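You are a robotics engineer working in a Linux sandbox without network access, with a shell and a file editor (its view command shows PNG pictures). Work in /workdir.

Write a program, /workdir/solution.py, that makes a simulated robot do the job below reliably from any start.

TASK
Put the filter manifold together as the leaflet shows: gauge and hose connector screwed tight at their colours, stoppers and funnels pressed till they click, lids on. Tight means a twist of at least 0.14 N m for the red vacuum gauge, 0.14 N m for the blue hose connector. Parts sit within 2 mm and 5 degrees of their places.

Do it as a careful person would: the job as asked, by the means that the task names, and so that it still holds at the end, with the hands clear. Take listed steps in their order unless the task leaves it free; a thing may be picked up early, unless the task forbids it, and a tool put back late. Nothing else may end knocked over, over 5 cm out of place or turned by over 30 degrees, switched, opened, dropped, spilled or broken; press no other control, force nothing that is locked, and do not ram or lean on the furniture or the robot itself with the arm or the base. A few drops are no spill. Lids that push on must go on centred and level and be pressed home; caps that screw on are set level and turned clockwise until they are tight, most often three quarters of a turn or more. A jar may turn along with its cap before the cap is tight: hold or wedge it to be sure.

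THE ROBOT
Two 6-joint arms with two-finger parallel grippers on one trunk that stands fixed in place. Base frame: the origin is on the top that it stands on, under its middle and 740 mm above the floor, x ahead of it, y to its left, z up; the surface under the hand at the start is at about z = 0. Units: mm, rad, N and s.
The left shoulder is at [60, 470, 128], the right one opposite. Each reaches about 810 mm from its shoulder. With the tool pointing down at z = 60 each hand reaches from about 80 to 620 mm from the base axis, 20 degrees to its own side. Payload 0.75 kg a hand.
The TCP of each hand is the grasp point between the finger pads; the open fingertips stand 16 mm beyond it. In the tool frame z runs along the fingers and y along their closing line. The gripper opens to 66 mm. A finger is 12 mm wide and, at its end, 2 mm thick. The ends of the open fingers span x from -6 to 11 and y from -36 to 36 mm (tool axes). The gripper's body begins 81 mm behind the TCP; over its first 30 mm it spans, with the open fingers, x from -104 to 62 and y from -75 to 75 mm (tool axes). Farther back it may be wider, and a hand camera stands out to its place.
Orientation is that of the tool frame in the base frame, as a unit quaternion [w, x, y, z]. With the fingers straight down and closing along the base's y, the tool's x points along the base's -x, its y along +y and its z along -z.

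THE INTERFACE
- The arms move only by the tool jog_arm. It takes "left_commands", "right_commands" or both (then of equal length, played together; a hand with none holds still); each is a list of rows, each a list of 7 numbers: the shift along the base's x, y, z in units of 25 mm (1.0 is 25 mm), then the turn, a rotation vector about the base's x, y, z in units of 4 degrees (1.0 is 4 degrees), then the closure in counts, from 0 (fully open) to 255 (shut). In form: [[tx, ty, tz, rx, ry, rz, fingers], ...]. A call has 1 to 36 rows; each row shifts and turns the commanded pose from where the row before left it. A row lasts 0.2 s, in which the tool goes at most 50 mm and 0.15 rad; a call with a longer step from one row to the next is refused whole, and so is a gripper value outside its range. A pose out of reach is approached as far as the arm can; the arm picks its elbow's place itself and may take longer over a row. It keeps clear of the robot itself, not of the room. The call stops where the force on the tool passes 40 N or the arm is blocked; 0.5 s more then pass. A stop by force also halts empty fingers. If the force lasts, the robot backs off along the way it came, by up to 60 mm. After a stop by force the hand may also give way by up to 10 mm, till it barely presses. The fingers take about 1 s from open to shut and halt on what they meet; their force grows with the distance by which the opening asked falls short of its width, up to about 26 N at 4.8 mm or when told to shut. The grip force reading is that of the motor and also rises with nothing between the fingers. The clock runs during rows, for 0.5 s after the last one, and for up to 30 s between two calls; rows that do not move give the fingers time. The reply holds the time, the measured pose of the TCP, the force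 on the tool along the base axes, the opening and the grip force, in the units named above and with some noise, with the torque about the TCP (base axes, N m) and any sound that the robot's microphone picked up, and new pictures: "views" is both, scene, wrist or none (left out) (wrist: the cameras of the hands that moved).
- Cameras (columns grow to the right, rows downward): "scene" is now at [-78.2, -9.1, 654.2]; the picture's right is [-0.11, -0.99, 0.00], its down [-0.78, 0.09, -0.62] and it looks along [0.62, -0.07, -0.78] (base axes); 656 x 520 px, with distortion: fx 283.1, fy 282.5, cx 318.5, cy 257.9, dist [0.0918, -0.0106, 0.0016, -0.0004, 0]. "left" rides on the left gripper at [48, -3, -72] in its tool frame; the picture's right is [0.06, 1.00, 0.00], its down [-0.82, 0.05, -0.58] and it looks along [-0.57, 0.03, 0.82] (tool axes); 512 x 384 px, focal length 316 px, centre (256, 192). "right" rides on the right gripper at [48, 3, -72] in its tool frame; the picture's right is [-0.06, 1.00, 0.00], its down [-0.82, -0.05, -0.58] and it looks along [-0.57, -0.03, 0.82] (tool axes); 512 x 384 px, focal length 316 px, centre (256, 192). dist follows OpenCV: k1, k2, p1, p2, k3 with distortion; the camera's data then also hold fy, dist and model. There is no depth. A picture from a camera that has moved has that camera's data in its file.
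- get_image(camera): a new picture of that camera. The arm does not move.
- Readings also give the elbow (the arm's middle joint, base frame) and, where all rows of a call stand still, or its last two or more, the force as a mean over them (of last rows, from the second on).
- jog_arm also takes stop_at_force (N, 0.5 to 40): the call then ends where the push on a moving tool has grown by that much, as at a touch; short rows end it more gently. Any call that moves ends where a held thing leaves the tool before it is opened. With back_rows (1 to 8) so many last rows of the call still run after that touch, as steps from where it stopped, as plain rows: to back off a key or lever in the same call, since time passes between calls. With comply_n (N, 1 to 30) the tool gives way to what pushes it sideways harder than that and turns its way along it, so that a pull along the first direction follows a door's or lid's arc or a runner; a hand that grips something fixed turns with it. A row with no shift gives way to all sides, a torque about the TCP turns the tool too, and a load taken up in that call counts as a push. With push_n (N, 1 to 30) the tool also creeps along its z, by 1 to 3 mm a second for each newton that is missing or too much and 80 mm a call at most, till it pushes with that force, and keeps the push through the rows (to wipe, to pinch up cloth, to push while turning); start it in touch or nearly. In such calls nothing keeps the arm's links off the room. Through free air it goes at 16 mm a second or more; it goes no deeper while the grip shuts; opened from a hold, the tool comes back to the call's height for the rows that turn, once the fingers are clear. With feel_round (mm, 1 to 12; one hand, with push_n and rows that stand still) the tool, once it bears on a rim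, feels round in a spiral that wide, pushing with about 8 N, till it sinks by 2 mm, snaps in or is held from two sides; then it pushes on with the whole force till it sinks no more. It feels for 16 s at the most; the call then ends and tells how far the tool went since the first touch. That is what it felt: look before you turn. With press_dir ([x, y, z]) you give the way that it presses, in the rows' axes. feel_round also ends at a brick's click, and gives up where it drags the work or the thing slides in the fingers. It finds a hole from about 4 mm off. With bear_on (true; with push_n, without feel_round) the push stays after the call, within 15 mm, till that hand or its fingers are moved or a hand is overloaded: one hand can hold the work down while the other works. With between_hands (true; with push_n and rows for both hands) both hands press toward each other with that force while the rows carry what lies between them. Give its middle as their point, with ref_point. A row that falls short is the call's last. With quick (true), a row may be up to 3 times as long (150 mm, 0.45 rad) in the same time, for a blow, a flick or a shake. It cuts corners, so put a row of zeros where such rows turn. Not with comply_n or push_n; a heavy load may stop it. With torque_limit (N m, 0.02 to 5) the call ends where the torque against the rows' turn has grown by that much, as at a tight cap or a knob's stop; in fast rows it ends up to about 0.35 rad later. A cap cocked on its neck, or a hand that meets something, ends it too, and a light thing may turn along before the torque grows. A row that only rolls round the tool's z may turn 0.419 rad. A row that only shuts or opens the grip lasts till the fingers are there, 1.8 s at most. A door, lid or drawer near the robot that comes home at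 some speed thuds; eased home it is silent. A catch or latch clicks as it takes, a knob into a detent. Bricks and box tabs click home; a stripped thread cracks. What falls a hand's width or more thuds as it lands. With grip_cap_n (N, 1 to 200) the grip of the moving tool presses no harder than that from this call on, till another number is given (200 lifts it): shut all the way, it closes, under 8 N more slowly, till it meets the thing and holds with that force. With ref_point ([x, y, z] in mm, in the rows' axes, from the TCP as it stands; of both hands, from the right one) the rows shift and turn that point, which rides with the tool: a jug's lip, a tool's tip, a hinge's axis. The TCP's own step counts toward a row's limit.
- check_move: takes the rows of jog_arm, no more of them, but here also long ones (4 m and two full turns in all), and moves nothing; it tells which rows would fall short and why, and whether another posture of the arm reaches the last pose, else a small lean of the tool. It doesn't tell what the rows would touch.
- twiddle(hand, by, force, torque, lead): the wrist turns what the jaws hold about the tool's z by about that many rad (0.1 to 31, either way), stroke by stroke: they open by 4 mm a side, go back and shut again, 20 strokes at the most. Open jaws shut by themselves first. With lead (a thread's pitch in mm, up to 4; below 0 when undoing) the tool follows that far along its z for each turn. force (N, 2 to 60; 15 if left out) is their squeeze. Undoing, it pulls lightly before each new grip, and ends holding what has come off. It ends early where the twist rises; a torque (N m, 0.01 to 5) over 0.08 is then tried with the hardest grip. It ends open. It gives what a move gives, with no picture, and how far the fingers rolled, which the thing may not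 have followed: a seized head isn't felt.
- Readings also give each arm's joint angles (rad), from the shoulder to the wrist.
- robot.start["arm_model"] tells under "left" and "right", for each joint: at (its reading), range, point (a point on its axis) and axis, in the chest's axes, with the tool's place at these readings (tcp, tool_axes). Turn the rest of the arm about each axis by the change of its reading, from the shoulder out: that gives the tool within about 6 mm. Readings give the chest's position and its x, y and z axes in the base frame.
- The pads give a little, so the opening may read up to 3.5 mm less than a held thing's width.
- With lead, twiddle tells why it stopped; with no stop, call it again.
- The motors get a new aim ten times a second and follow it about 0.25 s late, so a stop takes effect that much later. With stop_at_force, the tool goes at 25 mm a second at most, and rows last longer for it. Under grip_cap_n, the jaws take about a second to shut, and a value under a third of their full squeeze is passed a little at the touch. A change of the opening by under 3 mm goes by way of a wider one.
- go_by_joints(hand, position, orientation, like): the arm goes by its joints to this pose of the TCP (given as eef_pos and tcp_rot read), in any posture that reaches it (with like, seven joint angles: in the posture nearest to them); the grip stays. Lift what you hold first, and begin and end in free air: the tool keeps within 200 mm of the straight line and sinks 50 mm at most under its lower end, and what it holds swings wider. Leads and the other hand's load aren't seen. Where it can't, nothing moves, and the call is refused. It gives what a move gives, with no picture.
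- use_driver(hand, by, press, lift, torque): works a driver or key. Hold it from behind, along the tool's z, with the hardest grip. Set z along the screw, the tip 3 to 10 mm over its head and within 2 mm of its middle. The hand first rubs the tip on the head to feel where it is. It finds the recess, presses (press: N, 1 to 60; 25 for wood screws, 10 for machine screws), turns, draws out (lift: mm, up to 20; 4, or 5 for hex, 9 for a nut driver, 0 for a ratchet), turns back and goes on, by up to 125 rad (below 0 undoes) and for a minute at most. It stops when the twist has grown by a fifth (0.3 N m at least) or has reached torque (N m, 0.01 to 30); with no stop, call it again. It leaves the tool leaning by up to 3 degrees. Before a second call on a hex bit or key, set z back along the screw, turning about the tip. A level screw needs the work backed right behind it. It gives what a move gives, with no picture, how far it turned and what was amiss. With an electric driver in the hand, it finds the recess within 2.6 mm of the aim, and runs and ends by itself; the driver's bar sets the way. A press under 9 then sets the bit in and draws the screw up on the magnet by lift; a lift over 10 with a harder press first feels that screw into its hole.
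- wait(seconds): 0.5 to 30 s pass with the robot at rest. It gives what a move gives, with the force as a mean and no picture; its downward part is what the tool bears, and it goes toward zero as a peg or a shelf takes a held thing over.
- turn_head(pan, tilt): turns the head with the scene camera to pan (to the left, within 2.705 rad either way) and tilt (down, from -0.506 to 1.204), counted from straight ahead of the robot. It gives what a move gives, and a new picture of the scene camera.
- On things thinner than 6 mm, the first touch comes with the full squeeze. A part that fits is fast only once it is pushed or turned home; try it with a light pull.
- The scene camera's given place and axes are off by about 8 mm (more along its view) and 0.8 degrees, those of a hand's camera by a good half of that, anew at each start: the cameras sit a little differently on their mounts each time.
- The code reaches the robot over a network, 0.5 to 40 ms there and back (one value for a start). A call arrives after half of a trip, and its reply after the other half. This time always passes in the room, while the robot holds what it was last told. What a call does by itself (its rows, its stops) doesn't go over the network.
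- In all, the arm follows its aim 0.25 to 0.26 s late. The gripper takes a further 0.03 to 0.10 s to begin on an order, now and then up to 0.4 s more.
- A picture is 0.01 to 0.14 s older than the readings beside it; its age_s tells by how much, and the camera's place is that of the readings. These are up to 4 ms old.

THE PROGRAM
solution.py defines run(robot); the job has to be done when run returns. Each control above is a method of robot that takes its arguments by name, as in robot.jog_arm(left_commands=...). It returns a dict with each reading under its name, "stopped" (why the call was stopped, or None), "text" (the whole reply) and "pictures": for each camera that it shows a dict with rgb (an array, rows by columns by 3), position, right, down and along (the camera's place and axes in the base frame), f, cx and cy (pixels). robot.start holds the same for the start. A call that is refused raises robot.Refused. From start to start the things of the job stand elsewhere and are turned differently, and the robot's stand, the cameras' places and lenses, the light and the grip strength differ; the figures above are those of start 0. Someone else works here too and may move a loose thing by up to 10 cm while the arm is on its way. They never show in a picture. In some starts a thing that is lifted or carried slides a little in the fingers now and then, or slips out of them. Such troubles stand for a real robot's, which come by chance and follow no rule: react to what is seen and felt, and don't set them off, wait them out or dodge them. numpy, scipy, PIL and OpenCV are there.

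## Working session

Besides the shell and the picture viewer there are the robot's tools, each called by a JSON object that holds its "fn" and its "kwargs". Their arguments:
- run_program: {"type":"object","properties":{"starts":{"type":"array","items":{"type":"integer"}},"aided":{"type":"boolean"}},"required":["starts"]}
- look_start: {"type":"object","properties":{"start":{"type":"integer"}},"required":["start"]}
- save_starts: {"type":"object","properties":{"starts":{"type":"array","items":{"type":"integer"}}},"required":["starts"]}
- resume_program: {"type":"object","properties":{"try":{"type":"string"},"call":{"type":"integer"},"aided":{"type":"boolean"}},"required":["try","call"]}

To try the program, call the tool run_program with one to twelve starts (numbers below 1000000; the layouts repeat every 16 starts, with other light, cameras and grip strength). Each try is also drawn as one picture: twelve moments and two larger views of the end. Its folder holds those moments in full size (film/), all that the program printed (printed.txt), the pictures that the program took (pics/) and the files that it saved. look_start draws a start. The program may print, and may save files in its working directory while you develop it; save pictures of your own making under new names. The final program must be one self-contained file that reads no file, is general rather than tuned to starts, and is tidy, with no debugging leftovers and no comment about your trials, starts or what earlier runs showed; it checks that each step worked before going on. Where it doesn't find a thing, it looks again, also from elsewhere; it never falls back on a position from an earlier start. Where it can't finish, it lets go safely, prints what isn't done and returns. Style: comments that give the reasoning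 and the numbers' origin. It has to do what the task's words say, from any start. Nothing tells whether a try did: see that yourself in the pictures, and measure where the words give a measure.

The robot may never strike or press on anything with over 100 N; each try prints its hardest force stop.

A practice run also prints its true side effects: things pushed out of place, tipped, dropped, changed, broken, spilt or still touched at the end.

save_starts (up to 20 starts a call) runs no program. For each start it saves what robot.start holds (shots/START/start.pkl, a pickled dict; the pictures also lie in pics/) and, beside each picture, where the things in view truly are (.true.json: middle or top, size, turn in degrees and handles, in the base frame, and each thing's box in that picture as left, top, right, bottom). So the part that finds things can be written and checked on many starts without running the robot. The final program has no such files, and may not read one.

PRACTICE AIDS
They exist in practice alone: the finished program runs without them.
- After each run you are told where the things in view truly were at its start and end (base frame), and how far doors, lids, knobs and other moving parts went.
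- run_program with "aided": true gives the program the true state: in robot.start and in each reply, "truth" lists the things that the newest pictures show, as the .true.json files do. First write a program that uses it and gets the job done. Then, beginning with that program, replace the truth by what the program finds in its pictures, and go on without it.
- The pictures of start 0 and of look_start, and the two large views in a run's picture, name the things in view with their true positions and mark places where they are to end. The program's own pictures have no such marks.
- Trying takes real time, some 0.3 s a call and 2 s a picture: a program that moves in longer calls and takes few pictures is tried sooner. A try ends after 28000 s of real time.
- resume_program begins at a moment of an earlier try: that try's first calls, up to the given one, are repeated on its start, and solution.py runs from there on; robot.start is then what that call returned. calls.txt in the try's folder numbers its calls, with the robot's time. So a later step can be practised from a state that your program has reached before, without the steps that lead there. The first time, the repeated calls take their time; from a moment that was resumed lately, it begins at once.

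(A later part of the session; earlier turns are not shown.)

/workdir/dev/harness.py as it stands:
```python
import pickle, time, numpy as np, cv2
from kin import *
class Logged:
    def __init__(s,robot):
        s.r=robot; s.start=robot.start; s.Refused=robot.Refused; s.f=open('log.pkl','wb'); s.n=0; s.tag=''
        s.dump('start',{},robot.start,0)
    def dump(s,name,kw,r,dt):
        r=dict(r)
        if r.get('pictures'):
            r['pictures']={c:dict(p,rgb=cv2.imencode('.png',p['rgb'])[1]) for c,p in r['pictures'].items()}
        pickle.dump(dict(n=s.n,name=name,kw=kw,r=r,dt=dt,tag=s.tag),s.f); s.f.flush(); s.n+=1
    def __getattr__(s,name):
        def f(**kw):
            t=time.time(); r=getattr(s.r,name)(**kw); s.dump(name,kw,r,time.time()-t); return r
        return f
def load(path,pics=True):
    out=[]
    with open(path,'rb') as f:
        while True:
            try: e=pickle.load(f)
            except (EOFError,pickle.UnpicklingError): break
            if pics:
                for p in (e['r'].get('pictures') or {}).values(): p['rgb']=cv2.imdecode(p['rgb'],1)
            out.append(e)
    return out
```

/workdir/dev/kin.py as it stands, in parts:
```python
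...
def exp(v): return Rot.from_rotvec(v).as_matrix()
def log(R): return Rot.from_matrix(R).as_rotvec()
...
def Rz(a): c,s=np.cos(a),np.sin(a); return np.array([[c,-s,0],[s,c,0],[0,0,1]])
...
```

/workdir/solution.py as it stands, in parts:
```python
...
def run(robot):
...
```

View /workdir/tmp/a.png

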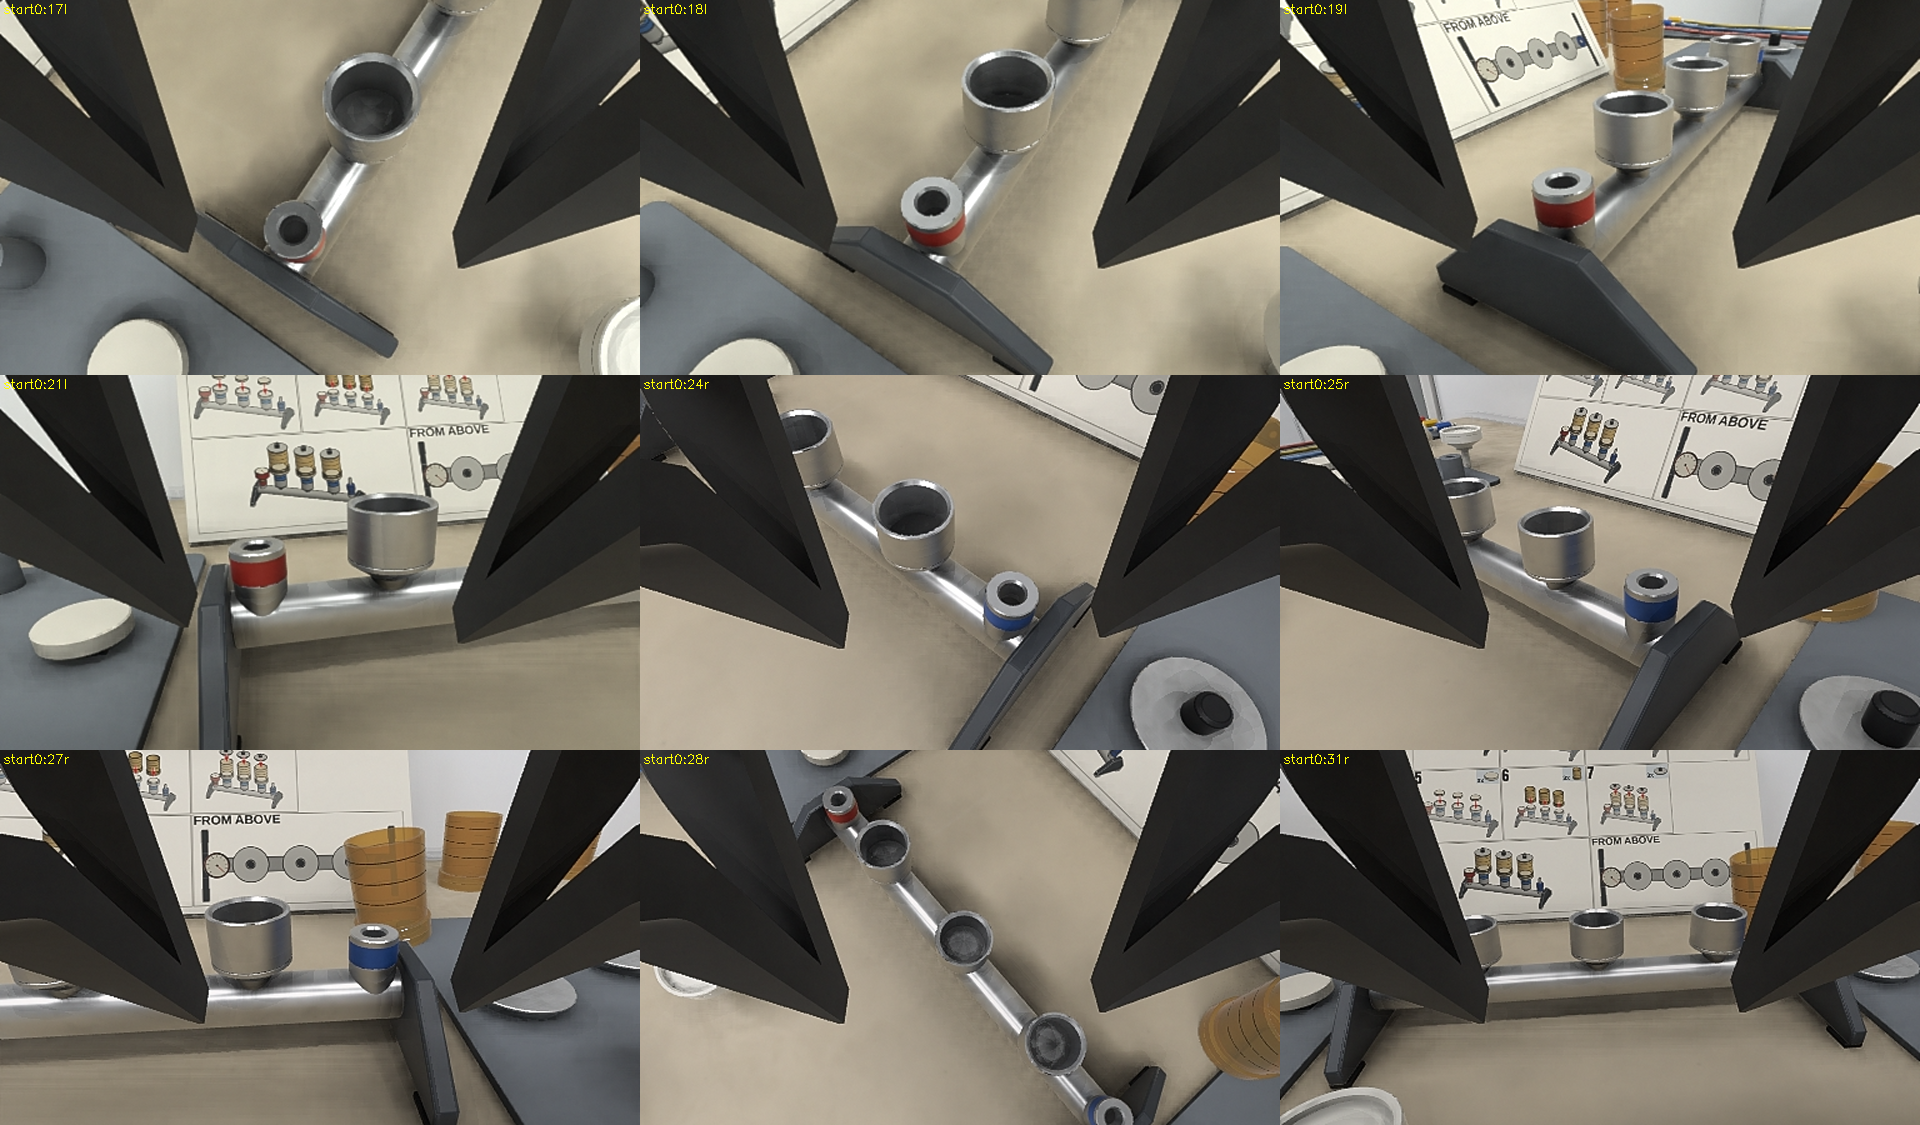

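View /workdir/tmp/b.png

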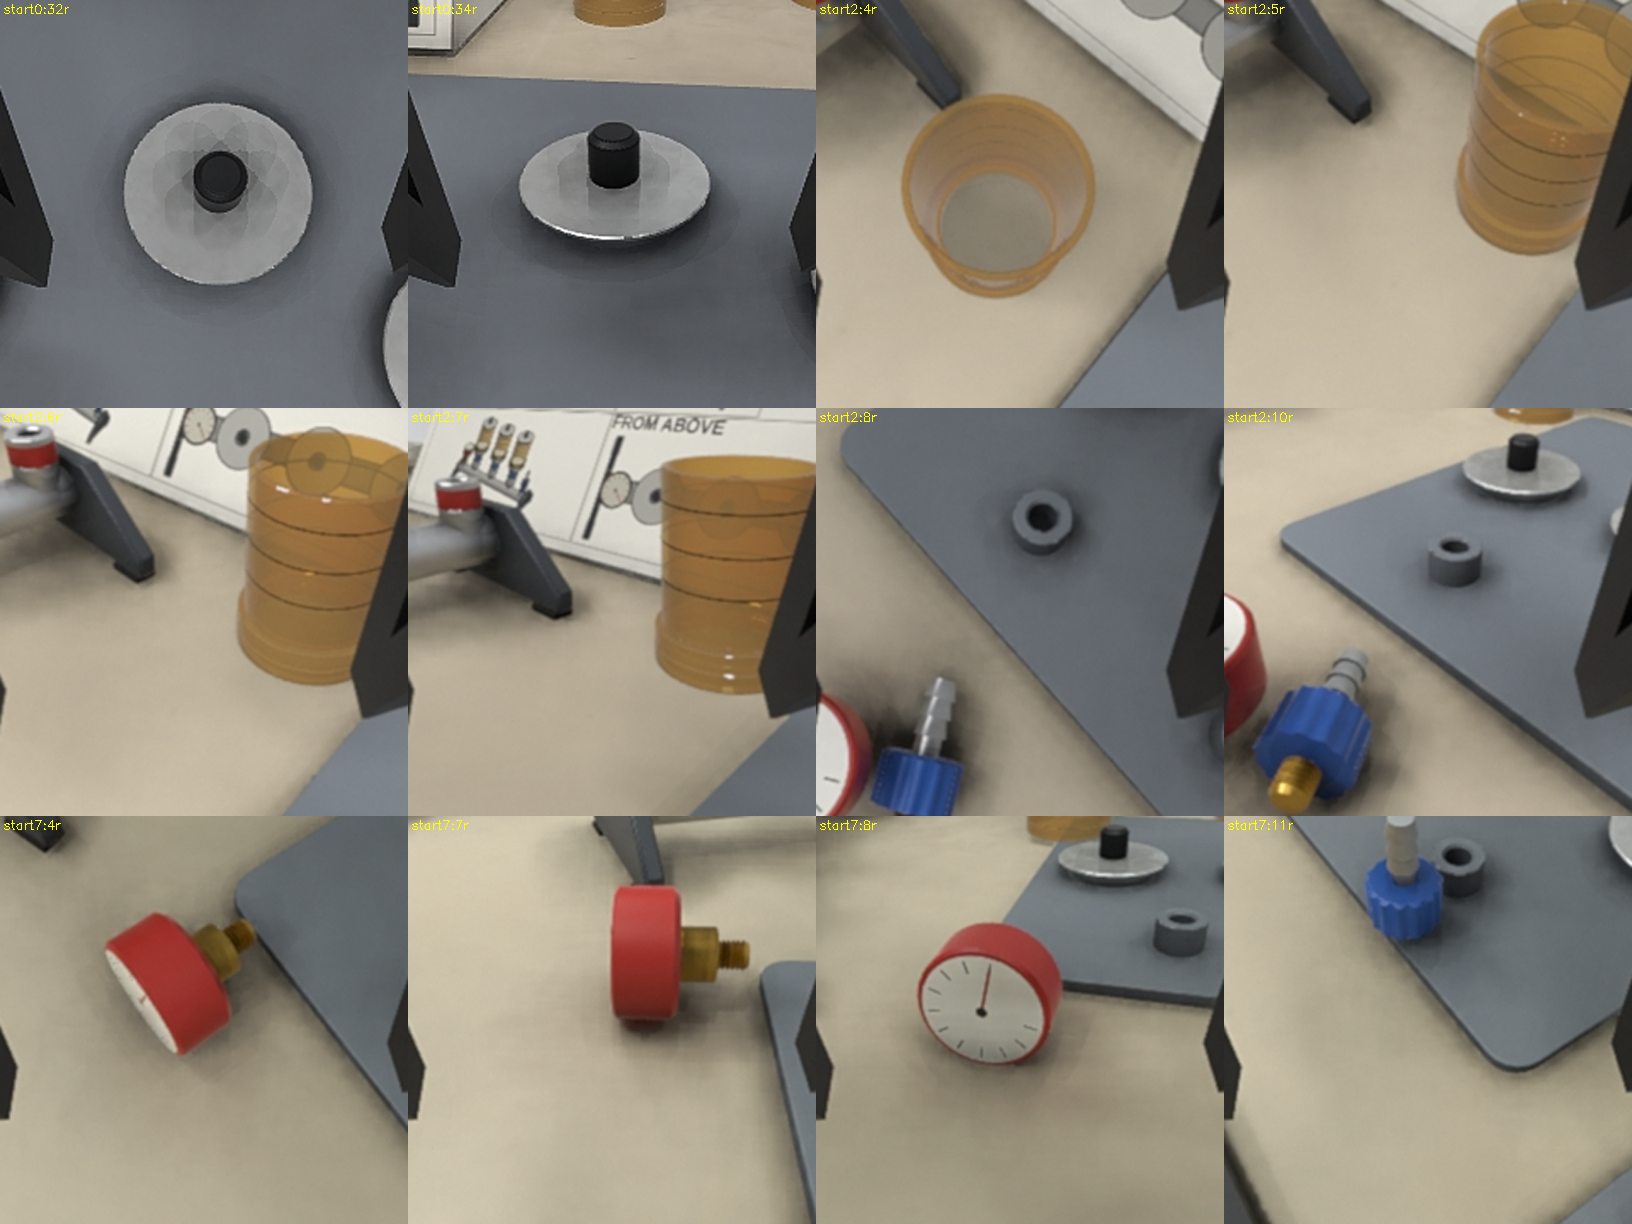

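```bash
cd /workdir; cat > dev/vis0.py <<'E'
import numpy as np, cv2
from kin import *
def unit(v): return v/np.linalg.norm(v,axis=-1,keepdims=True)
def frame(a):
    a=unit(np.array(a,float)); x=unit(np.cross([0,1,0] if abs(a[1])<.9 else [1,0,0],a)); return np.array([x,np.cross(a,x),a]).T
class Cam:
    def __init__(s,pic):
        R=np.array([pic['right'],pic['down'],pic['along']],float).T; u,_,v=np.linalg.svd(R); s.R=u@v
        s.c=np.array(pic['position'],float); s.f=np.array([pic['f'],pic.get('fy',pic['f'])]); s.c0=np.array([pic['cx'],pic['cy']])-0.5
        s.dist=pic.get('dist'); s.rgb=pic['rgb']; s.img=cv2.GaussianBlur(s.rgb.astype(np.float32),(0,0),0.6)
    def proj(s,P,R=None,c=None):
        X=(P-(s.c if c is None else c))@(s.R if R is None else R); u=X[...,:2]/np.maximum(X[...,2:],1)
        if s.dist is not None:
            k1,k2,p1,p2,k3=s.dist; x,y=u[...,0],u[...,1]; r2=x*x+y*y; k=1+r2*(k1+r2*(k2+r2*k3))
            u=np.stack([x*k+2*p1*x*y+p2*(r2+2*x*x),y*k+p1*(r2+2*y*y)+2*p2*x*y],-1)
        return u*s.f+s.c0
class Lathe:
    # profile runs counter-clockwise in (r,z): out along the bottom, up the outside, in along the top. third value: edge weight, fourth: weight of the outline of the next segment
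    def __init__(s,prof,p=(0,0,0),a=(0,0,1),opaque=True):
        prof=np.array(prof,float); s.v=prof[:,:2]; s.we=prof[:,2]; s.ws=prof[:-1,3]; s.p=np.array(p,float); s.F=frame(a); s.opaque=opaque
        d=np.diff(s.v,axis=0); s.n=unit(np.stack([d[:,1],-d[:,0]],1))
        n=np.vstack([s.n[:1],s.n])+np.vstack([s.n,s.n[-1:]]); s.vn=unit(n)
        dz=np.where(np.abs(d[:,1])<1e-3,1e-3,d[:,1]); s.k=d[:,0]/dz; s.z0=s.v[:-1,1]; s.zlo=np.minimum(s.z0,s.z0+dz); s.zhi=np.maximum(s.z0,s.z0+dz)
    def hit(s,eye,P):
        o=(eye-s.p)@s.F; d=(P-eye)@s.F
        r=s.v[:-1,0]+s.k*(o[2]-s.z0); kd=s.k*d[:,2:]
        A=(d[:,0]**2+d[:,1]**2)[:,None]-kd**2; B=(d[:,:2]@o[:2])[:,None]-r*kd; C=o[:2]@o[:2]-r*r
        D=B*B-A*C; sq=np.sqrt(np.maximum(D,0)); best=np.full(len(P),np.inf)
        with np.errstate(all='ignore'):
            for t in((-B-sq)/A,(-B+sq)/A):
                z=o[2]+t*d[:,2:]
                best=np.minimum(best,np.where((D>0)&(t>0)&(z>=s.zlo)&(z<=s.zhi),t,np.inf).min(1))
        return best
    def samples(s,eye,plan=None,step=2.0):
        o=(eye-s.p)@s.F; rho=np.hypot(o[0],o[1]); ph=np.arctan2(o[1],o[0])
        if plan is None:
            plan=[]
            for i in np.nonzero(s.we)[0]:
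                K=max(12,int(2*np.pi*s.v[i,0]/step)); plan.append((0,i,np.arange(K)*2*np.pi/K))
            for i in np.nonzero(s.ws)[0]:
                K=max(1,int(np.linalg.norm(s.v[i+1]-s.v[i])/step))
                for sg in(-1,1): plan.append((sg,i,(np.arange(K)+.5)/K))
        P=[];T=[];N=[];W=[]
        for kind,i,t in plan:
            if kind==0:
                an=t; r=np.full(len(t),s.v[i,0]); z=np.full(len(t),s.v[i,1]); n=s.vn[i]; w=s.we[i]
                T.append(np.stack([-np.sin(an),np.cos(an),0*an],1))
            else:
                n=s.n[i]; cs=(n@s.v[i]-n[1]*o[2])/(n[0]*rho+1e-9); w=s.ws[i]*(abs(cs)<.98)
                an=np.full(len(t),ph+kind*np.arccos(np.clip(cs,-1,1))); d=s.v[i+1]-s.v[i]; r=s.v[i,0]+t*d[0]; z=s.v[i,1]+t*d[1]
                T.append(unit(np.stack([d[0]*np.cos(an),d[0]*np.sin(an),d[1]+0*an],1)))
            c,sn=np.cos(an),np.sin(an)
            P.append(np.stack([r*c,r*sn,z],1)); N.append(np.stack([n[0]*c,n[0]*sn,n[1]+0*c],1)); W.append(np.full(len(t),w))
        return np.vstack(P)@s.F.T+s.p,np.vstack(T)@s.F.T,np.vstack(N)@s.F.T,np.concatenate(W),plan
def visible(prims,eye,Q):
    ok=np.ones(len(Q),bool)
    for b in prims:
        if b.opaque: ok&=b.hit(eye,Q)>1
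    return ok
def profiles(cam,uv,n,R,step=.5,tw=1.0):
    t=np.stack([-n[:,1],n[:,0]],1); s=np.arange(-R-1,R+1+1e-6,step); acc=0
    for k in(-tw,0,tw):
        m=(uv[:,None]+s[None,:,None]*n[:,None]+k*t[:,None]).astype(np.float32)
        acc=acc+cv2.remap(cam.img,m[...,0],m[...,1],cv2.INTER_LINEAR,borderMode=cv2.BORDER_REPLICATE)/3
    g=np.linalg.norm(acc[:,2:]-acc[:,:-2],axis=2)/(2*step)/1.732
    return s[1:-1],g
def peaks(s,g,R,sig):
    pk=(g[:,1:-1]>g[:,:-2])&(g[:,1:-1]>=g[:,2:])&(np.abs(s[1:-1])<=R)
    sc=np.where(pk,np.minimum(g[:,1:-1],25)*np.exp(-.5*(s[1:-1]/sig)**2),0); j=sc.argmax(1)+1; i=np.arange(len(g))
    a,b,c=g[i,j-1],g[i,j],g[i,j+1]; off=s[j]+(s[1]-s[0])*.5*(a-c)/np.minimum(a-2*b+c,-1e-6)
    return np.where(sc.max(1)>0,off,0),np.where(sc.max(1)>0,b,0)
def normals(cam,P,T,R=None,c=None):
    uv=cam.proj(P,R,c); t=unit(cam.proj(P+.05*T,R,c)-uv+1e-12); return uv,np.stack([t[:,1],-t[:,0]],1)
def dark_mask(cam):
    g=cam.rgb.max(2); m=(cv2.GaussianBlur(g,(0,0),1.5)<62).astype(np.uint8)
    n,l=cv2.connectedComponents(m); keep=set(l[-1])|set(l[200:,0])|set(l[200:,-1]); keep.discard(0)
    return cv2.dilate(np.isin(l,list(keep)).astype(np.uint8),np.ones((9,9),np.uint8))>0
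def inside(cam,uv,mask=None):
    h,w=cam.rgb.shape[:2]; ok=(uv[:,0]>2)&(uv[:,0]<w-3)&(uv[:,1]>2)&(uv[:,1]<h-3)
    if mask is not None:
        i=np.clip(uv.round().astype(int),0,[w-1,h-1]); ok&=~mask[i[:,1],i[:,0]]
    return ok
def shift_search(cam,uv,n,w,R,scales=(1,)):
    im=cv2.GaussianBlur(cam.img,(0,0),1.0); gx=cv2.Sobel(im,-1,1,0)/8; gy=cv2.Sobel(im,-1,0,1)/8
    xx,xy,yy=(gx*gx).mean(2),(gx*gy).mean(2),(gy*gy).mean(2); m=np.sqrt(xx+yy)+1e-6; k=np.minimum(m,8)/8/m**2
    c2,s2=(xx-yy)*k,2*xy*k; pad=R+40; c2=np.pad(c2,pad); s2=np.pad(s2,pad); best=(-1e9,)
    ctr=uv.mean(0); a,b=(n[:,0]**2-n[:,1]**2)*w,2*n[:,0]*n[:,1]*w
    for sc in scales:
        q=np.clip(((uv-ctr)*sc+ctr).round().astype(int),-39,[cam.rgb.shape[1]+38,cam.rgb.shape[0]+38])+pad; S=0
        for (x,y),ai,bi in zip(q,a,b): S=S+ai*c2[y-R:y+R+1,x-R:x+R+1]+bi*s2[y-R:y+R+1,x-R:x+R+1]
        j=np.unravel_index(S.argmax(),S.shape)
        if S[j]>best[0]: best=(S[j],(uv-ctr)*sc+ctr+[j[1]-R,j[0]-R])
    return best[0]/w.sum(),best[1]
E
cat > dev/ba.py <<'E'
# multi-view fit of shape parameters with free camera poses
from vis0 import *
from harness import load
from scipy.optimize import least_squares
class View:
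    def __init__(s,e,Rw=np.eye(3),pw=np.zeros(3),name=''):
        s.h,pic=list(e['r']['pictures'].items())[0]; s.cam=Cam(pic); s.e=e; s.name=name; s.Rw,s.pw=Rw,np.array(pw,float)
        s.R0=Rw.T@s.cam.R; s.c0=Rw.T@(s.cam.c-pw); s.x=np.zeros(6); s.mask=dark_mask(s.cam); s.piv=s.c0+s.R0[:,2]*150
    def pose(s,x=None):
        x=s.x if x is None else x; D=exp(x[3:]*.01); return D@s.R0,s.piv+D@(s.c0-s.piv)+x[:3]
    def gather(s,prims):
        R,c=s.pose(); o=[b.samples(c) for b in prims]; s.plans=[k[4] for k in o]; P,T,N,W=[np.concatenate([k[i] for k in o]) for i in range(4)]
        uv,n=normals(s.cam,P,T,R,c); s.ok=(W>0)&inside(s.cam,uv,s.mask)&visible(prims,c,P+.15*N)&((P-c)@R[:,2]>20)
        s.P,s.uv,s.n,s.w=P[s.ok],uv[s.ok],n[s.ok],W[s.ok]
    def coarse(s,prims,R=30,scales=(.94,.97,1,1.03,1.06)):
        s.gather(prims); s.score,t=shift_search(s.cam,s.uv,s.n,s.w,R,scales)
        s.x=least_squares(lambda x:np.r_[(s.cam.proj(s.P,*s.pose(x))-t).ravel()/3,x[3:]/.3],s.x).x
    def match(s,prims,R):
        s.gather(prims); off,g=peaks(*profiles(s.cam,s.uv,s.n,R),R,R*.7); s.t=s.uv+off[:,None]*s.n; s.off=off; s.g=g; s.ww=s.w*np.minimum(g/8,1)/(1+(off/(R*.4))**2)
    def res(s,x=None,prims=None):
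        R,c=s.pose(x); P=s.P if prims is None else np.concatenate([b.samples(c,pl)[0] for b,pl in zip(prims,s.plans)])[s.ok]
        return ((s.cam.proj(P,R,c)-s.t)*s.n).sum(1)*np.sqrt(s.ww)
    def refine(s,prims,Rs=(6,4,3,2),sig=np.array([10,10,10,5,5,5])):
        for R in Rs:
            s.match(prims,R); s.x=least_squares(lambda x:np.r_[s.res(x),x/sig],s.x,max_nfev=4).x
    def draw(s,prims,sc=3,size=None):
        s.match(prims,2); im=cv2.resize(s.cam.rgb[...,::-1],None,fx=sc,fy=sc,interpolation=cv2.INTER_CUBIC)
        for (u,v),o,g in zip((s.uv+.5)*sc-.5,s.off,s.g): cv2.circle(im,(int(u*8),int(v*8)),8,(0,255,0) if abs(o)<.7 and g>2 else (0,0,255),-1,cv2.LINE_AA,3)
        if size:
            c=((s.uv.min(0)+s.uv.max(0))/2*sc); im=cv2.getRectSubPix(im,size,(float(int(c[0])),float(int(c[1]))))
        im=im[::-1,::-1].copy(); cv2.putText(im,s.name,(3,13),0,.45,(0,255,255),1); return im
def bundle(views,make,par,free,Rs=(3,2,2,1.5,1.5),sig=np.array([10,10,10,5,5,5]),psig=1.5):
    p0=dict(par)
    for R in Rs:
        prims=make(par); G=len(free); H=np.eye(G+6*len(views))*0; b=np.zeros(len(H))
        alts=[make({**par,k:par[k]+.01}) for k in free]
        for i,v in enumerate(views):
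            v.match(prims,R); r=v.res(); J=[(v.res(None,a)-r)/.01 for a in alts]+[(v.res(v.x+np.eye(6)[k]*.01)-r)/.01 for k in range(6)]; J=np.array(J).T
            ix=np.r_[np.arange(G),G+6*i+np.arange(6)]; H[np.ix_(ix,ix)]+=J.T@J; b[ix]+=J.T@r
            H[ix[G:],ix[G:]]+=1/sig**2; b[ix[G:]]+=v.x/sig**2
        H[range(G),range(G)]+=1/psig**2; b[:G]+=np.array([par[k]-p0[k] for k in free])/psig**2
        d=-np.linalg.solve(H,b)
        for k,dd in zip(free,d): par[k]+=dd
        for i,v in enumerate(views): v.x=v.x+d[G+6*i:G+6*i+6]
    print({k:round(float(par[k]),2) for k in free},'rms',np.sqrt(np.mean([np.mean(v.res()**2) for v in views])).round(2))
    return par
def sheet(ims,cols,out='/workdir/tmp/a.png'):
    ims=list(ims)
    while len(ims)%cols: ims.append(np.zeros_like(ims[0]))
    cv2.imwrite(out,np.vstack([np.hstack(ims[i:i+cols]) for i in range(0,len(ims),cols)]))
E
cat > dev/fit_man.py <<'E'
from ba import *
import pickle
par=dict(cs=85,ps=140,cr=18,ct=75,cri=14.5,crc=16.5,cb=51,pr=11,pt=65,ph=4.3,phc=6,b0=52,b1=62,tr=12,tz=30,cz=2)
def make(p):
    o=[]
    for x in(-p['cs'],0,p['cs']):
        o.append(Lathe([(0,p['cb']-4,0,0),(p['cr']-4,p['cb']-2,0,0),(p['cr'],p['cb'],.5,1),(p['cr'],p['ct'],1,0),(p['crc'],p['ct'],.5,0),(p['cri'],p['ct']-p['cz'],1,0),(p['cri'],p['cb']+3,0,0),(0,p['cb']+3,0,0)],(x,0,0)))
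    for x in(-p['ps'],p['ps']):
        o.append(Lathe([(0,36,0,0),(p['pr'],36,0,0),(p['pr'],p['b0'],1,1),(p['pr'],p['b1'],1,0),(p['pr'],p['pt'],1,0),(p['phc'],p['pt'],.5,0),(p['ph'],p['pt']-1.7,1,0),(p['ph'],50,0,0),(0,50,0,0)],(x,0,0)))
    o.append(Lathe([(0,-150,0,0),(p['tr'],-150,0,0),(p['tr'],-125,0,.5),(p['tr'],125,0,0),(p['tr'],150,0,0),(0,150,0,0)],(0,0,p['tz']),(1,0,0)))
    return o
if __name__=='__main__':
    V=[]
    for run,ns in[('004_start0',[17,18,19,20,21,23,24,25,26,27,28,29,30,31]),('004_start11',[11,12,13,14,16,17,18]),('004_start2',[12,13,14,15,16,17,18,19,21,22,23]),('004_start7',[12,13,14,15,17,18,19])]:
        L=load(f'/workdir/runs/{run}/log.pkl'); m=[t for t in L[0]['r']['truth'] if t['name']=='steel manifold'][0]
        for n in ns: V.append(View(L[n],Rz(np.radians(m['yaw'])),[*m['centre'][:2],0],f'{run[9:]}:{n}'))
    for v in V: v.coarse(make(par),40); v.refine(make(par)); 
    print([round(float(v.score),2) for v in V])
    for k in range(2): bundle(V,make,par,[k for k in par if k not in('ct','cs')])
    for v in V: v.coarse(make(par),40); v.refine(make(par)); 
    for k in range(2): bundle(V,make,par,[k for k in par if k not in('ct','cs')])
    sheet([V[i].draw(make(par),2,(620,420)) for i in(0,1,4,7,9,10,15,26,33)],3)
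    pickle.dump((par,[(v.name,v.x) for v in V]),open('/workdir/tmp/man.pkl','wb'))
E
cd dev; time python3 fit_man.py
```

```text
[0.41, 0.42, 0.36, 0.51, 0.39, 0.54, 0.6, 0.66, 0.65, 0.59, 0.64, 0.64, 0.74, 0.71, 0.34, 0.27, 0.57, 0.52, 0.33, 0.47, 0.48, 0.62, 0.54, 0.61, 0.5, 0.6, 0.56, 0.59, 0.49, 0.42, 0.49, 0.43, 0.64, 0.57, 0.57, 0.54, 0.57, 0.52, 0.43]
{'ps': 141.25, 'cr': 18.27, 'cri': 15.45, 'crc': 16.84, 'cb': 50.49, 'pr': 11.2, 'pt': 63.4, 'ph': 5.47, 'phc': 6.16, 'b0': 49.91, 'b1': 60.7, 'tr': 12.62, 'tz': 29.72, 'cz': 1.6} rms 0.3
{'ps': 141.74, 'cr': 18.38, 'cri': 15.49, 'crc': 16.98, 'cb': 50.35, 'pr': 11.29, 'pt': 62.32, 'ph': 5.82, 'phc': 6.29, 'b0': 48.86, 'b1': 60.32, 'tr': 12.73, 'tz': 29.31, 'cz': 1.55} rms 0.29
{'ps': 141.93, 'cr': 18.41, 'cri': 15.44, 'crc': 16.98, 'cb': 50.23, 'pr': 11.33, 'pt': 61.62, 'ph': 5.96, 'phc': 6.25, 'b0': 48.21, 'b1': 61.02, 'tr': 12.78, 'tz': 28.64, 'cz': 1.6} rms 0.27
{'ps': 141.96, 'cr': 18.42, 'cri': 15.43, 'crc': 16.96, 'cb': 50.23, 'pr': 11.34, 'pt': 61.5, 'ph': 6.08, 'phc': 6.18, 'b0': 48.17, 'b1': 61.27, 'tr': 12.78, 'tz': 28.57, 'cz': 1.59} rms 0.27
real	0m38.658s
user	0m39.720s
sys	0m0.621s
```

View /workdir/tmp/a.png

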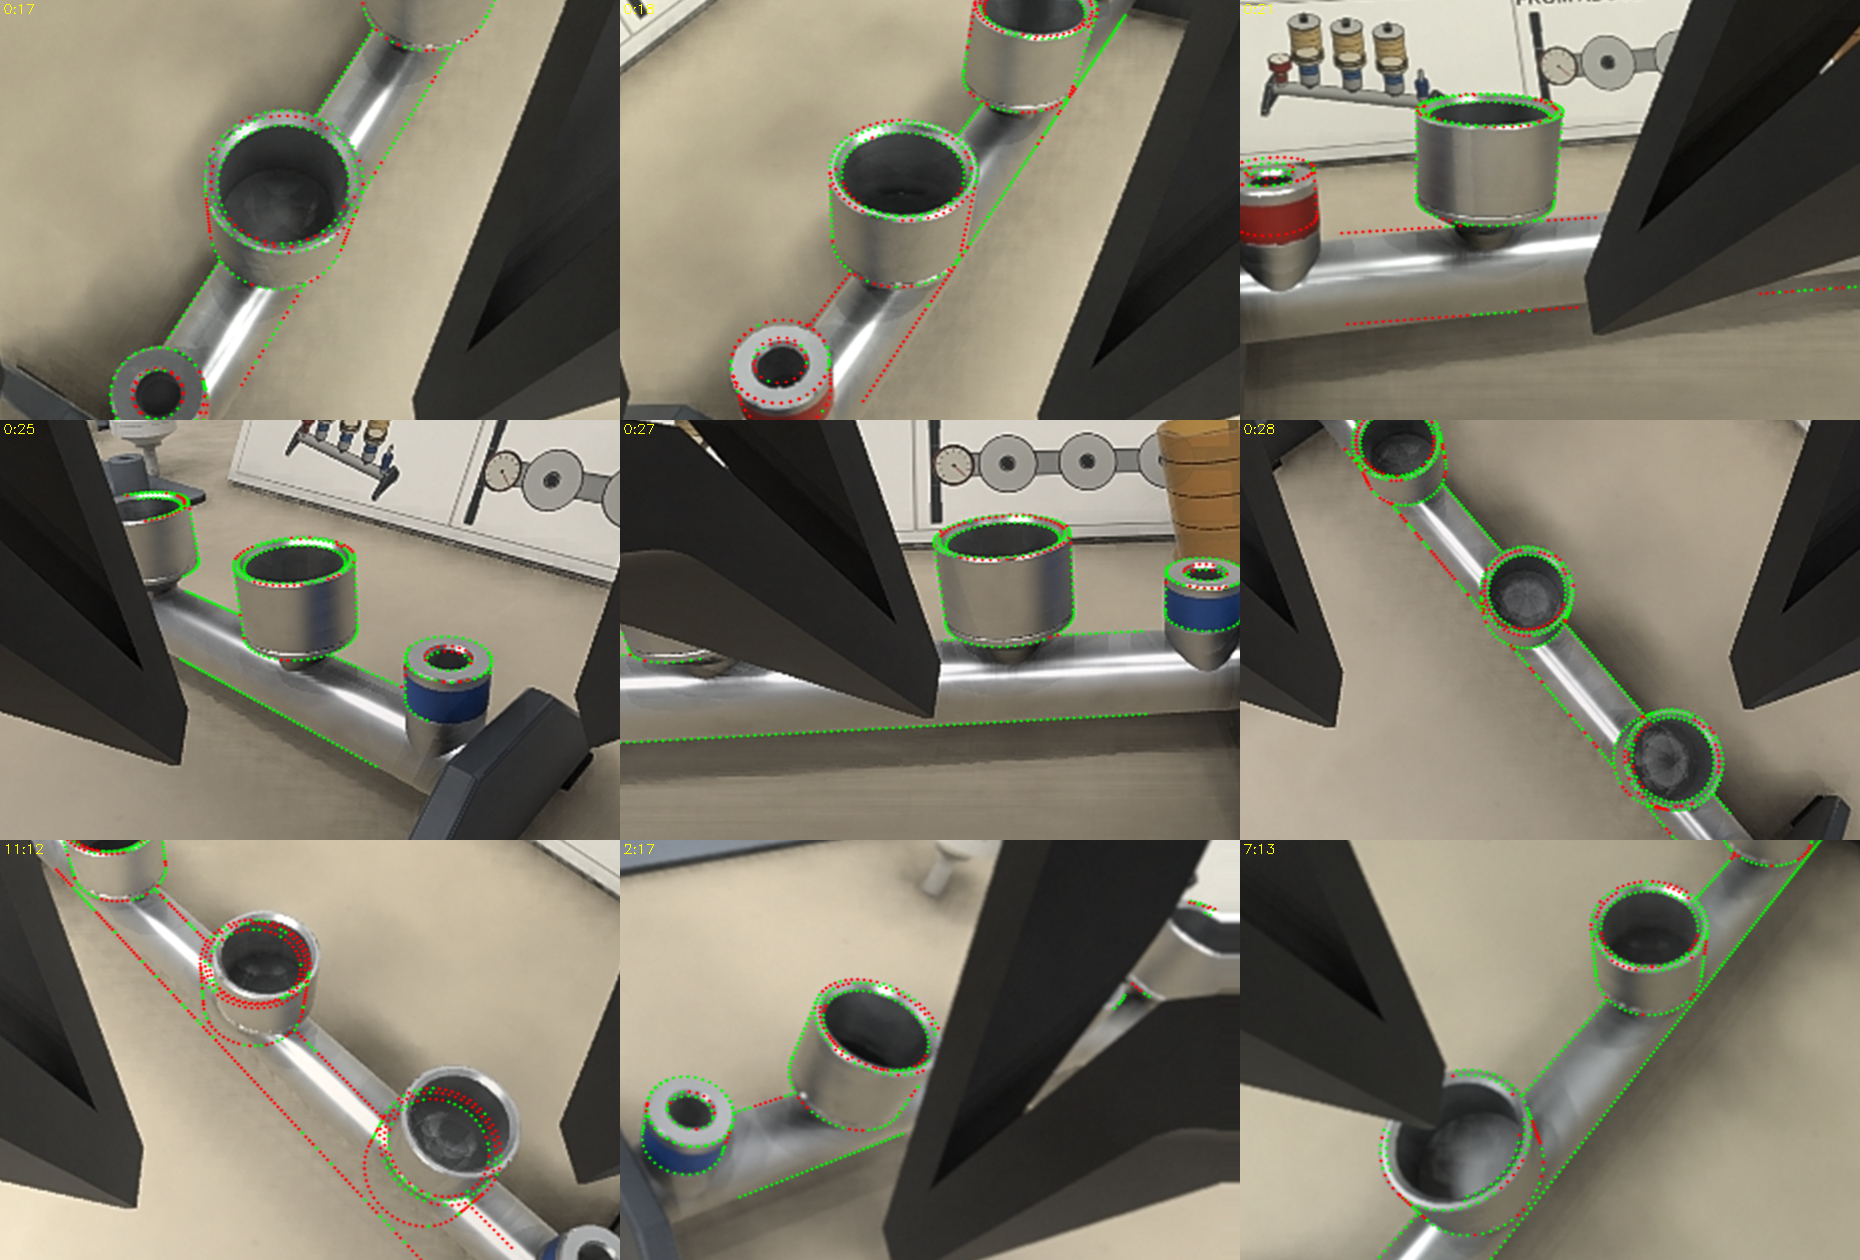

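```bash
cd /workdir/dev; cat >> vis0.py <<'E'
class Prism:
    # convex solid between two polygons A and B (same vertex count)
    def __init__(s,A,B,w=1.0,skip=()):
        A,B=np.array(A,float),np.array(B,float); n=len(A); c=(A.mean(0)+B.mean(0))/2; s.opaque=True; s.w=w
        faces=[A,B]+[np.array([A[i],A[(i+1)%n],B[(i+1)%n],B[i]]) for i in range(n)]
        N=[unit(np.cross(f[2]-f[0],f[3%len(f)]-f[1])) for f in faces]
        s.N=np.array([m*np.sign(m@(f.mean(0)-c)) for m,f in zip(N,faces)]); s.d=np.array([m@f.mean(0) for m,f in zip(s.N,faces)])
        s.E=[]
        for i in range(n):
            j=(i+1)%n
            if i not in skip: s.E+=[(A[i],A[j],0,2+i),(B[i],B[j],1,2+i)]
            s.E.append((A[j],B[j],2+i,2+j))
    def hit(s,eye,P):
        den=(P-eye)@s.N.T
        with np.errstate(all='ignore'): t=(s.d-s.N@eye)/den
        a=np.where(den<0,t,0).max(1); b=np.where(den>=0,t,np.inf).min(1)
        return np.where(a<b,a,np.inf)
    def samples(s,eye,plan=None,step=2.5):
        if plan is None:
            fr=s.N@eye>s.d; plan=[(k,max(1,int(np.linalg.norm(e[1]-e[0])/step))) for k,e in enumerate(s.E) if fr[e[2]]!=fr[e[3]]]
        P=[];T=[];N=[]
        for k,K in plan:
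            a,b,i,j=s.E[k]; t=(np.arange(K)[:,None]+.5)/K; P.append(a+t*(b-a)); T.append(np.tile(unit(b-a),(K,1))); N.append(np.tile(unit(s.N[i]+s.N[j]),(K,1)))
        P=np.vstack(P); return P,np.vstack(T),np.vstack(N),np.full(len(P),s.w),plan
E
cat >> ba.py <<'E'
def quality(v,prims):
    v.match(prims,2); return float((v.w*np.minimum(v.g/6,1)*np.exp(-(v.off/.8)**2)).sum()/v.w.sum())
def multistart(v,prims,R=40,k=6,rot=3,seed=0,x0=None):
    rng=np.random.default_rng(seed); best=(quality(v,prims),v.x.copy()); base=v.x.copy() if x0 is None else x0
    for i in range(k):
        v.x=base+np.r_[0,0,0,rng.normal(size=3)*rot*(i>0)]; v.coarse(prims,R); v.refine(prims,(4,3,3,2,2)); q=quality(v,prims)
        if q>best[0]: best=(q,v.x.copy())
    v.q,v.x=best
E
cat > fit_man.py <<'E'
from ba import *
import pickle
par=dict(cs=84,ps=140.2,cr=18.2,ct=75,cri=15.2,crc=16.8,cb=50.5,pr=11.2,pt=62,ph=4.4,phc=6.1,b0=48.3,b1=58.5,tr=12.6,tz=29,cz=1.6,pz=1.6,fi=152,fo=161,fw=60,fb=3,fe=12,ft=50,fy=15)
def make(p):
    o=[]
    for x in(-p['cs'],0,p['cs']):
        o.append(Lathe([(0,p['cb']-4,0,0),(p['cr']-4,p['cb']-2,0,0),(p['cr'],p['cb'],.5,1),(p['cr'],p['ct'],1,0),(p['crc'],p['ct'],0,0),(p['cri'],p['ct']-p['cz'],1,0),(p['cri'],p['cb']+3,0,0),(0,p['cb']+3,0,0)],(x,0,0)))
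    for x in(-p['ps'],p['ps']):
        o.append(Lathe([(0,36,0,0),(p['pr'],36,0,0),(p['pr'],p['b0'],1,1),(p['pr'],p['b1'],1,0),(p['pr'],p['pt'],1,0),(p['phc'],p['pt'],0,0),(p['ph'],p['pt']-p['pz'],1,0),(p['ph'],50,0,0),(0,50,0,0)],(x,0,0)))
    o.append(Lathe([(0,-150,0,0),(p['tr'],-150,0,0),(p['tr'],-125,0,.5),(p['tr'],125,0,0),(p['tr'],150,0,0),(0,150,0,0)],(0,0,p['tz']),(1,0,0)))
    poly=[(-p['fw'],p['fb']),(p['fw'],p['fb']),(p['fw'],p['fe']),(p['fy'],p['ft']),(-p['fy'],p['ft']),(-p['fw'],p['fe'])]
    for s in(-1,1): o.append(Prism([(s*p['fi'],*k) for k in poly],[(s*p['fo'],*k) for k in poly],skip=(0,)))
    return o
def views():
    V=[]
    for run,ns in[('004_start0',[17,18,19,20,21,23,24,25,26,27,28,29,30,31]),('004_start11',[11,12,13,14,16,17,18]),('004_start2',[12,13,14,15,16,17,18,19,21,22,23]),('004_start7',[12,13,14,15,17,18,19])]:
        L=load(f'/workdir/runs/{run}/log.pkl'); m=[t for t in L[0]['r']['truth'] if t['name']=='steel manifold'][0]
        for n in ns: V.append(View(L[n],Rz(np.radians(m['yaw'])),[*m['centre'][:2],0],f'{run[9:]}:{n}'))
    return V
if __name__=='__main__':
    V=views()
    for v in V: multistart(v,make(par),k=4)
    print([round(float(v.q),2) for v in V])
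    free=[k for k in par if k not in('ct','cs','crc','phc','fb')]
    for k in range(2): bundle([v for v in V if v.q>.4],make,par,free,Rs=(5,4,3,2,2))
    for v in V: multistart(v,make(par),k=4,seed=1,x0=np.zeros(6))
    for k in range(2): bundle([v for v in V if v.q>.45],make,par,free)
    print([round(quality(v,make(par)),2) for v in V])
    sheet([V[i].draw(make(par),1.3) for i in(1,2,4,9,10,15)],3)
    pickle.dump((par,[(v.name,v.x) for v in V]),open('/workdir/tmp/man.pkl','wb'))
E
time python3 fit_man.py
```

```text
[0.47, 0.39, 0.64, 0.49, 0.64, 0.58, 0.55, 0.69, 0.6, 0.69, 0.6, 0.65, 0.71, 0.79, 0.3, 0.36, 0.64, 0.68, 0.38, 0.64, 0.6, 0.57, 0.64, 0.63, 0.67, 0.44, 0.52, 0.5, 0.45, 0.33, 0.52, 0.42, 0.52, 0.54, 0.7, 0.74, 0.67, 0.58, 0.61]
{'ps': 140.25, 'cr': 18.2, 'cri': 15.24, 'cb': 50.9, 'pr': 11.26, 'pt': 61.77, 'ph': 5.44, 'b0': 48.89, 'b1': 58.95, 'tr': 12.65, 'tz': 29.3, 'cz': 1.23, 'pz': 0.68, 'fi': 154.15, 'fo': 163.23, 'fw': 60.77, 'fe': 12.57, 'ft': 47.3, 'fy': 19.94} rms 0.33
{'ps': 140.33, 'cr': 18.23, 'cri': 15.22, 'cb': 50.98, 'pr': 11.27, 'pt': 61.81, 'ph': 5.49, 'b0': 48.93, 'b1': 59.01, 'tr': 12.67, 'tz': 29.26, 'cz': 1.16, 'pz': 0.74, 'fi': 154.24, 'fo': 163.37, 'fw': 60.83, 'fe': 12.54, 'ft': 47.02, 'fy': 20.38} rms 0.32
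{'ps': 140.31, 'cr': 18.27, 'cri': 15.2, 'cb': 51.06, 'pr': 11.3, 'pt': 61.78, 'ph': 5.46, 'b0': 48.97, 'b1': 58.98, 'tr': 12.69, 'tz': 29.24, 'cz': 1.14, 'pz': 0.7, 'fi': 154.21, 'fo': 163.39, 'fw': 60.78, 'fe': 12.59, 'ft': 47.0, 'fy': 20.4} rms 0.25
{'ps': 140.31, 'cr': 18.28, 'cri': 15.2, 'cb': 51.05, 'pr': 11.3, 'pt': 61.77, 'ph': 5.44, 'b0': 48.97, 'b1': 58.98, 'tr': 12.69, 'tz': 29.24, 'cz': 1.14, 'pz': 0.65, 'fi': 154.21, 'fo': 163.4, 'fw': 60.78, 'fe': 12.58, 'ft': 47.0, 'fy': 20.39} rms 0.25
[0.7, 0.4, 0.76, 0.78, 0.83, 0.71, 0.71, 0.86, 0.79, 0.85, 0.73, 0.75, 0.81, 0.87, 0.31, 0.34, 0.77, 0.78, 0.37, 0.75, 0.81, 0.62, 0.68, 0.67, 0.68, 0.65, 0.72, 0.76, 0.68, 0.32, 0.85, 0.47, 0.71, 0.71, 0.76, 0.7, 0.83, 0.77, 0.75]
real	1m16.250s
user	1m20.640s
sys	0m0.907s
```

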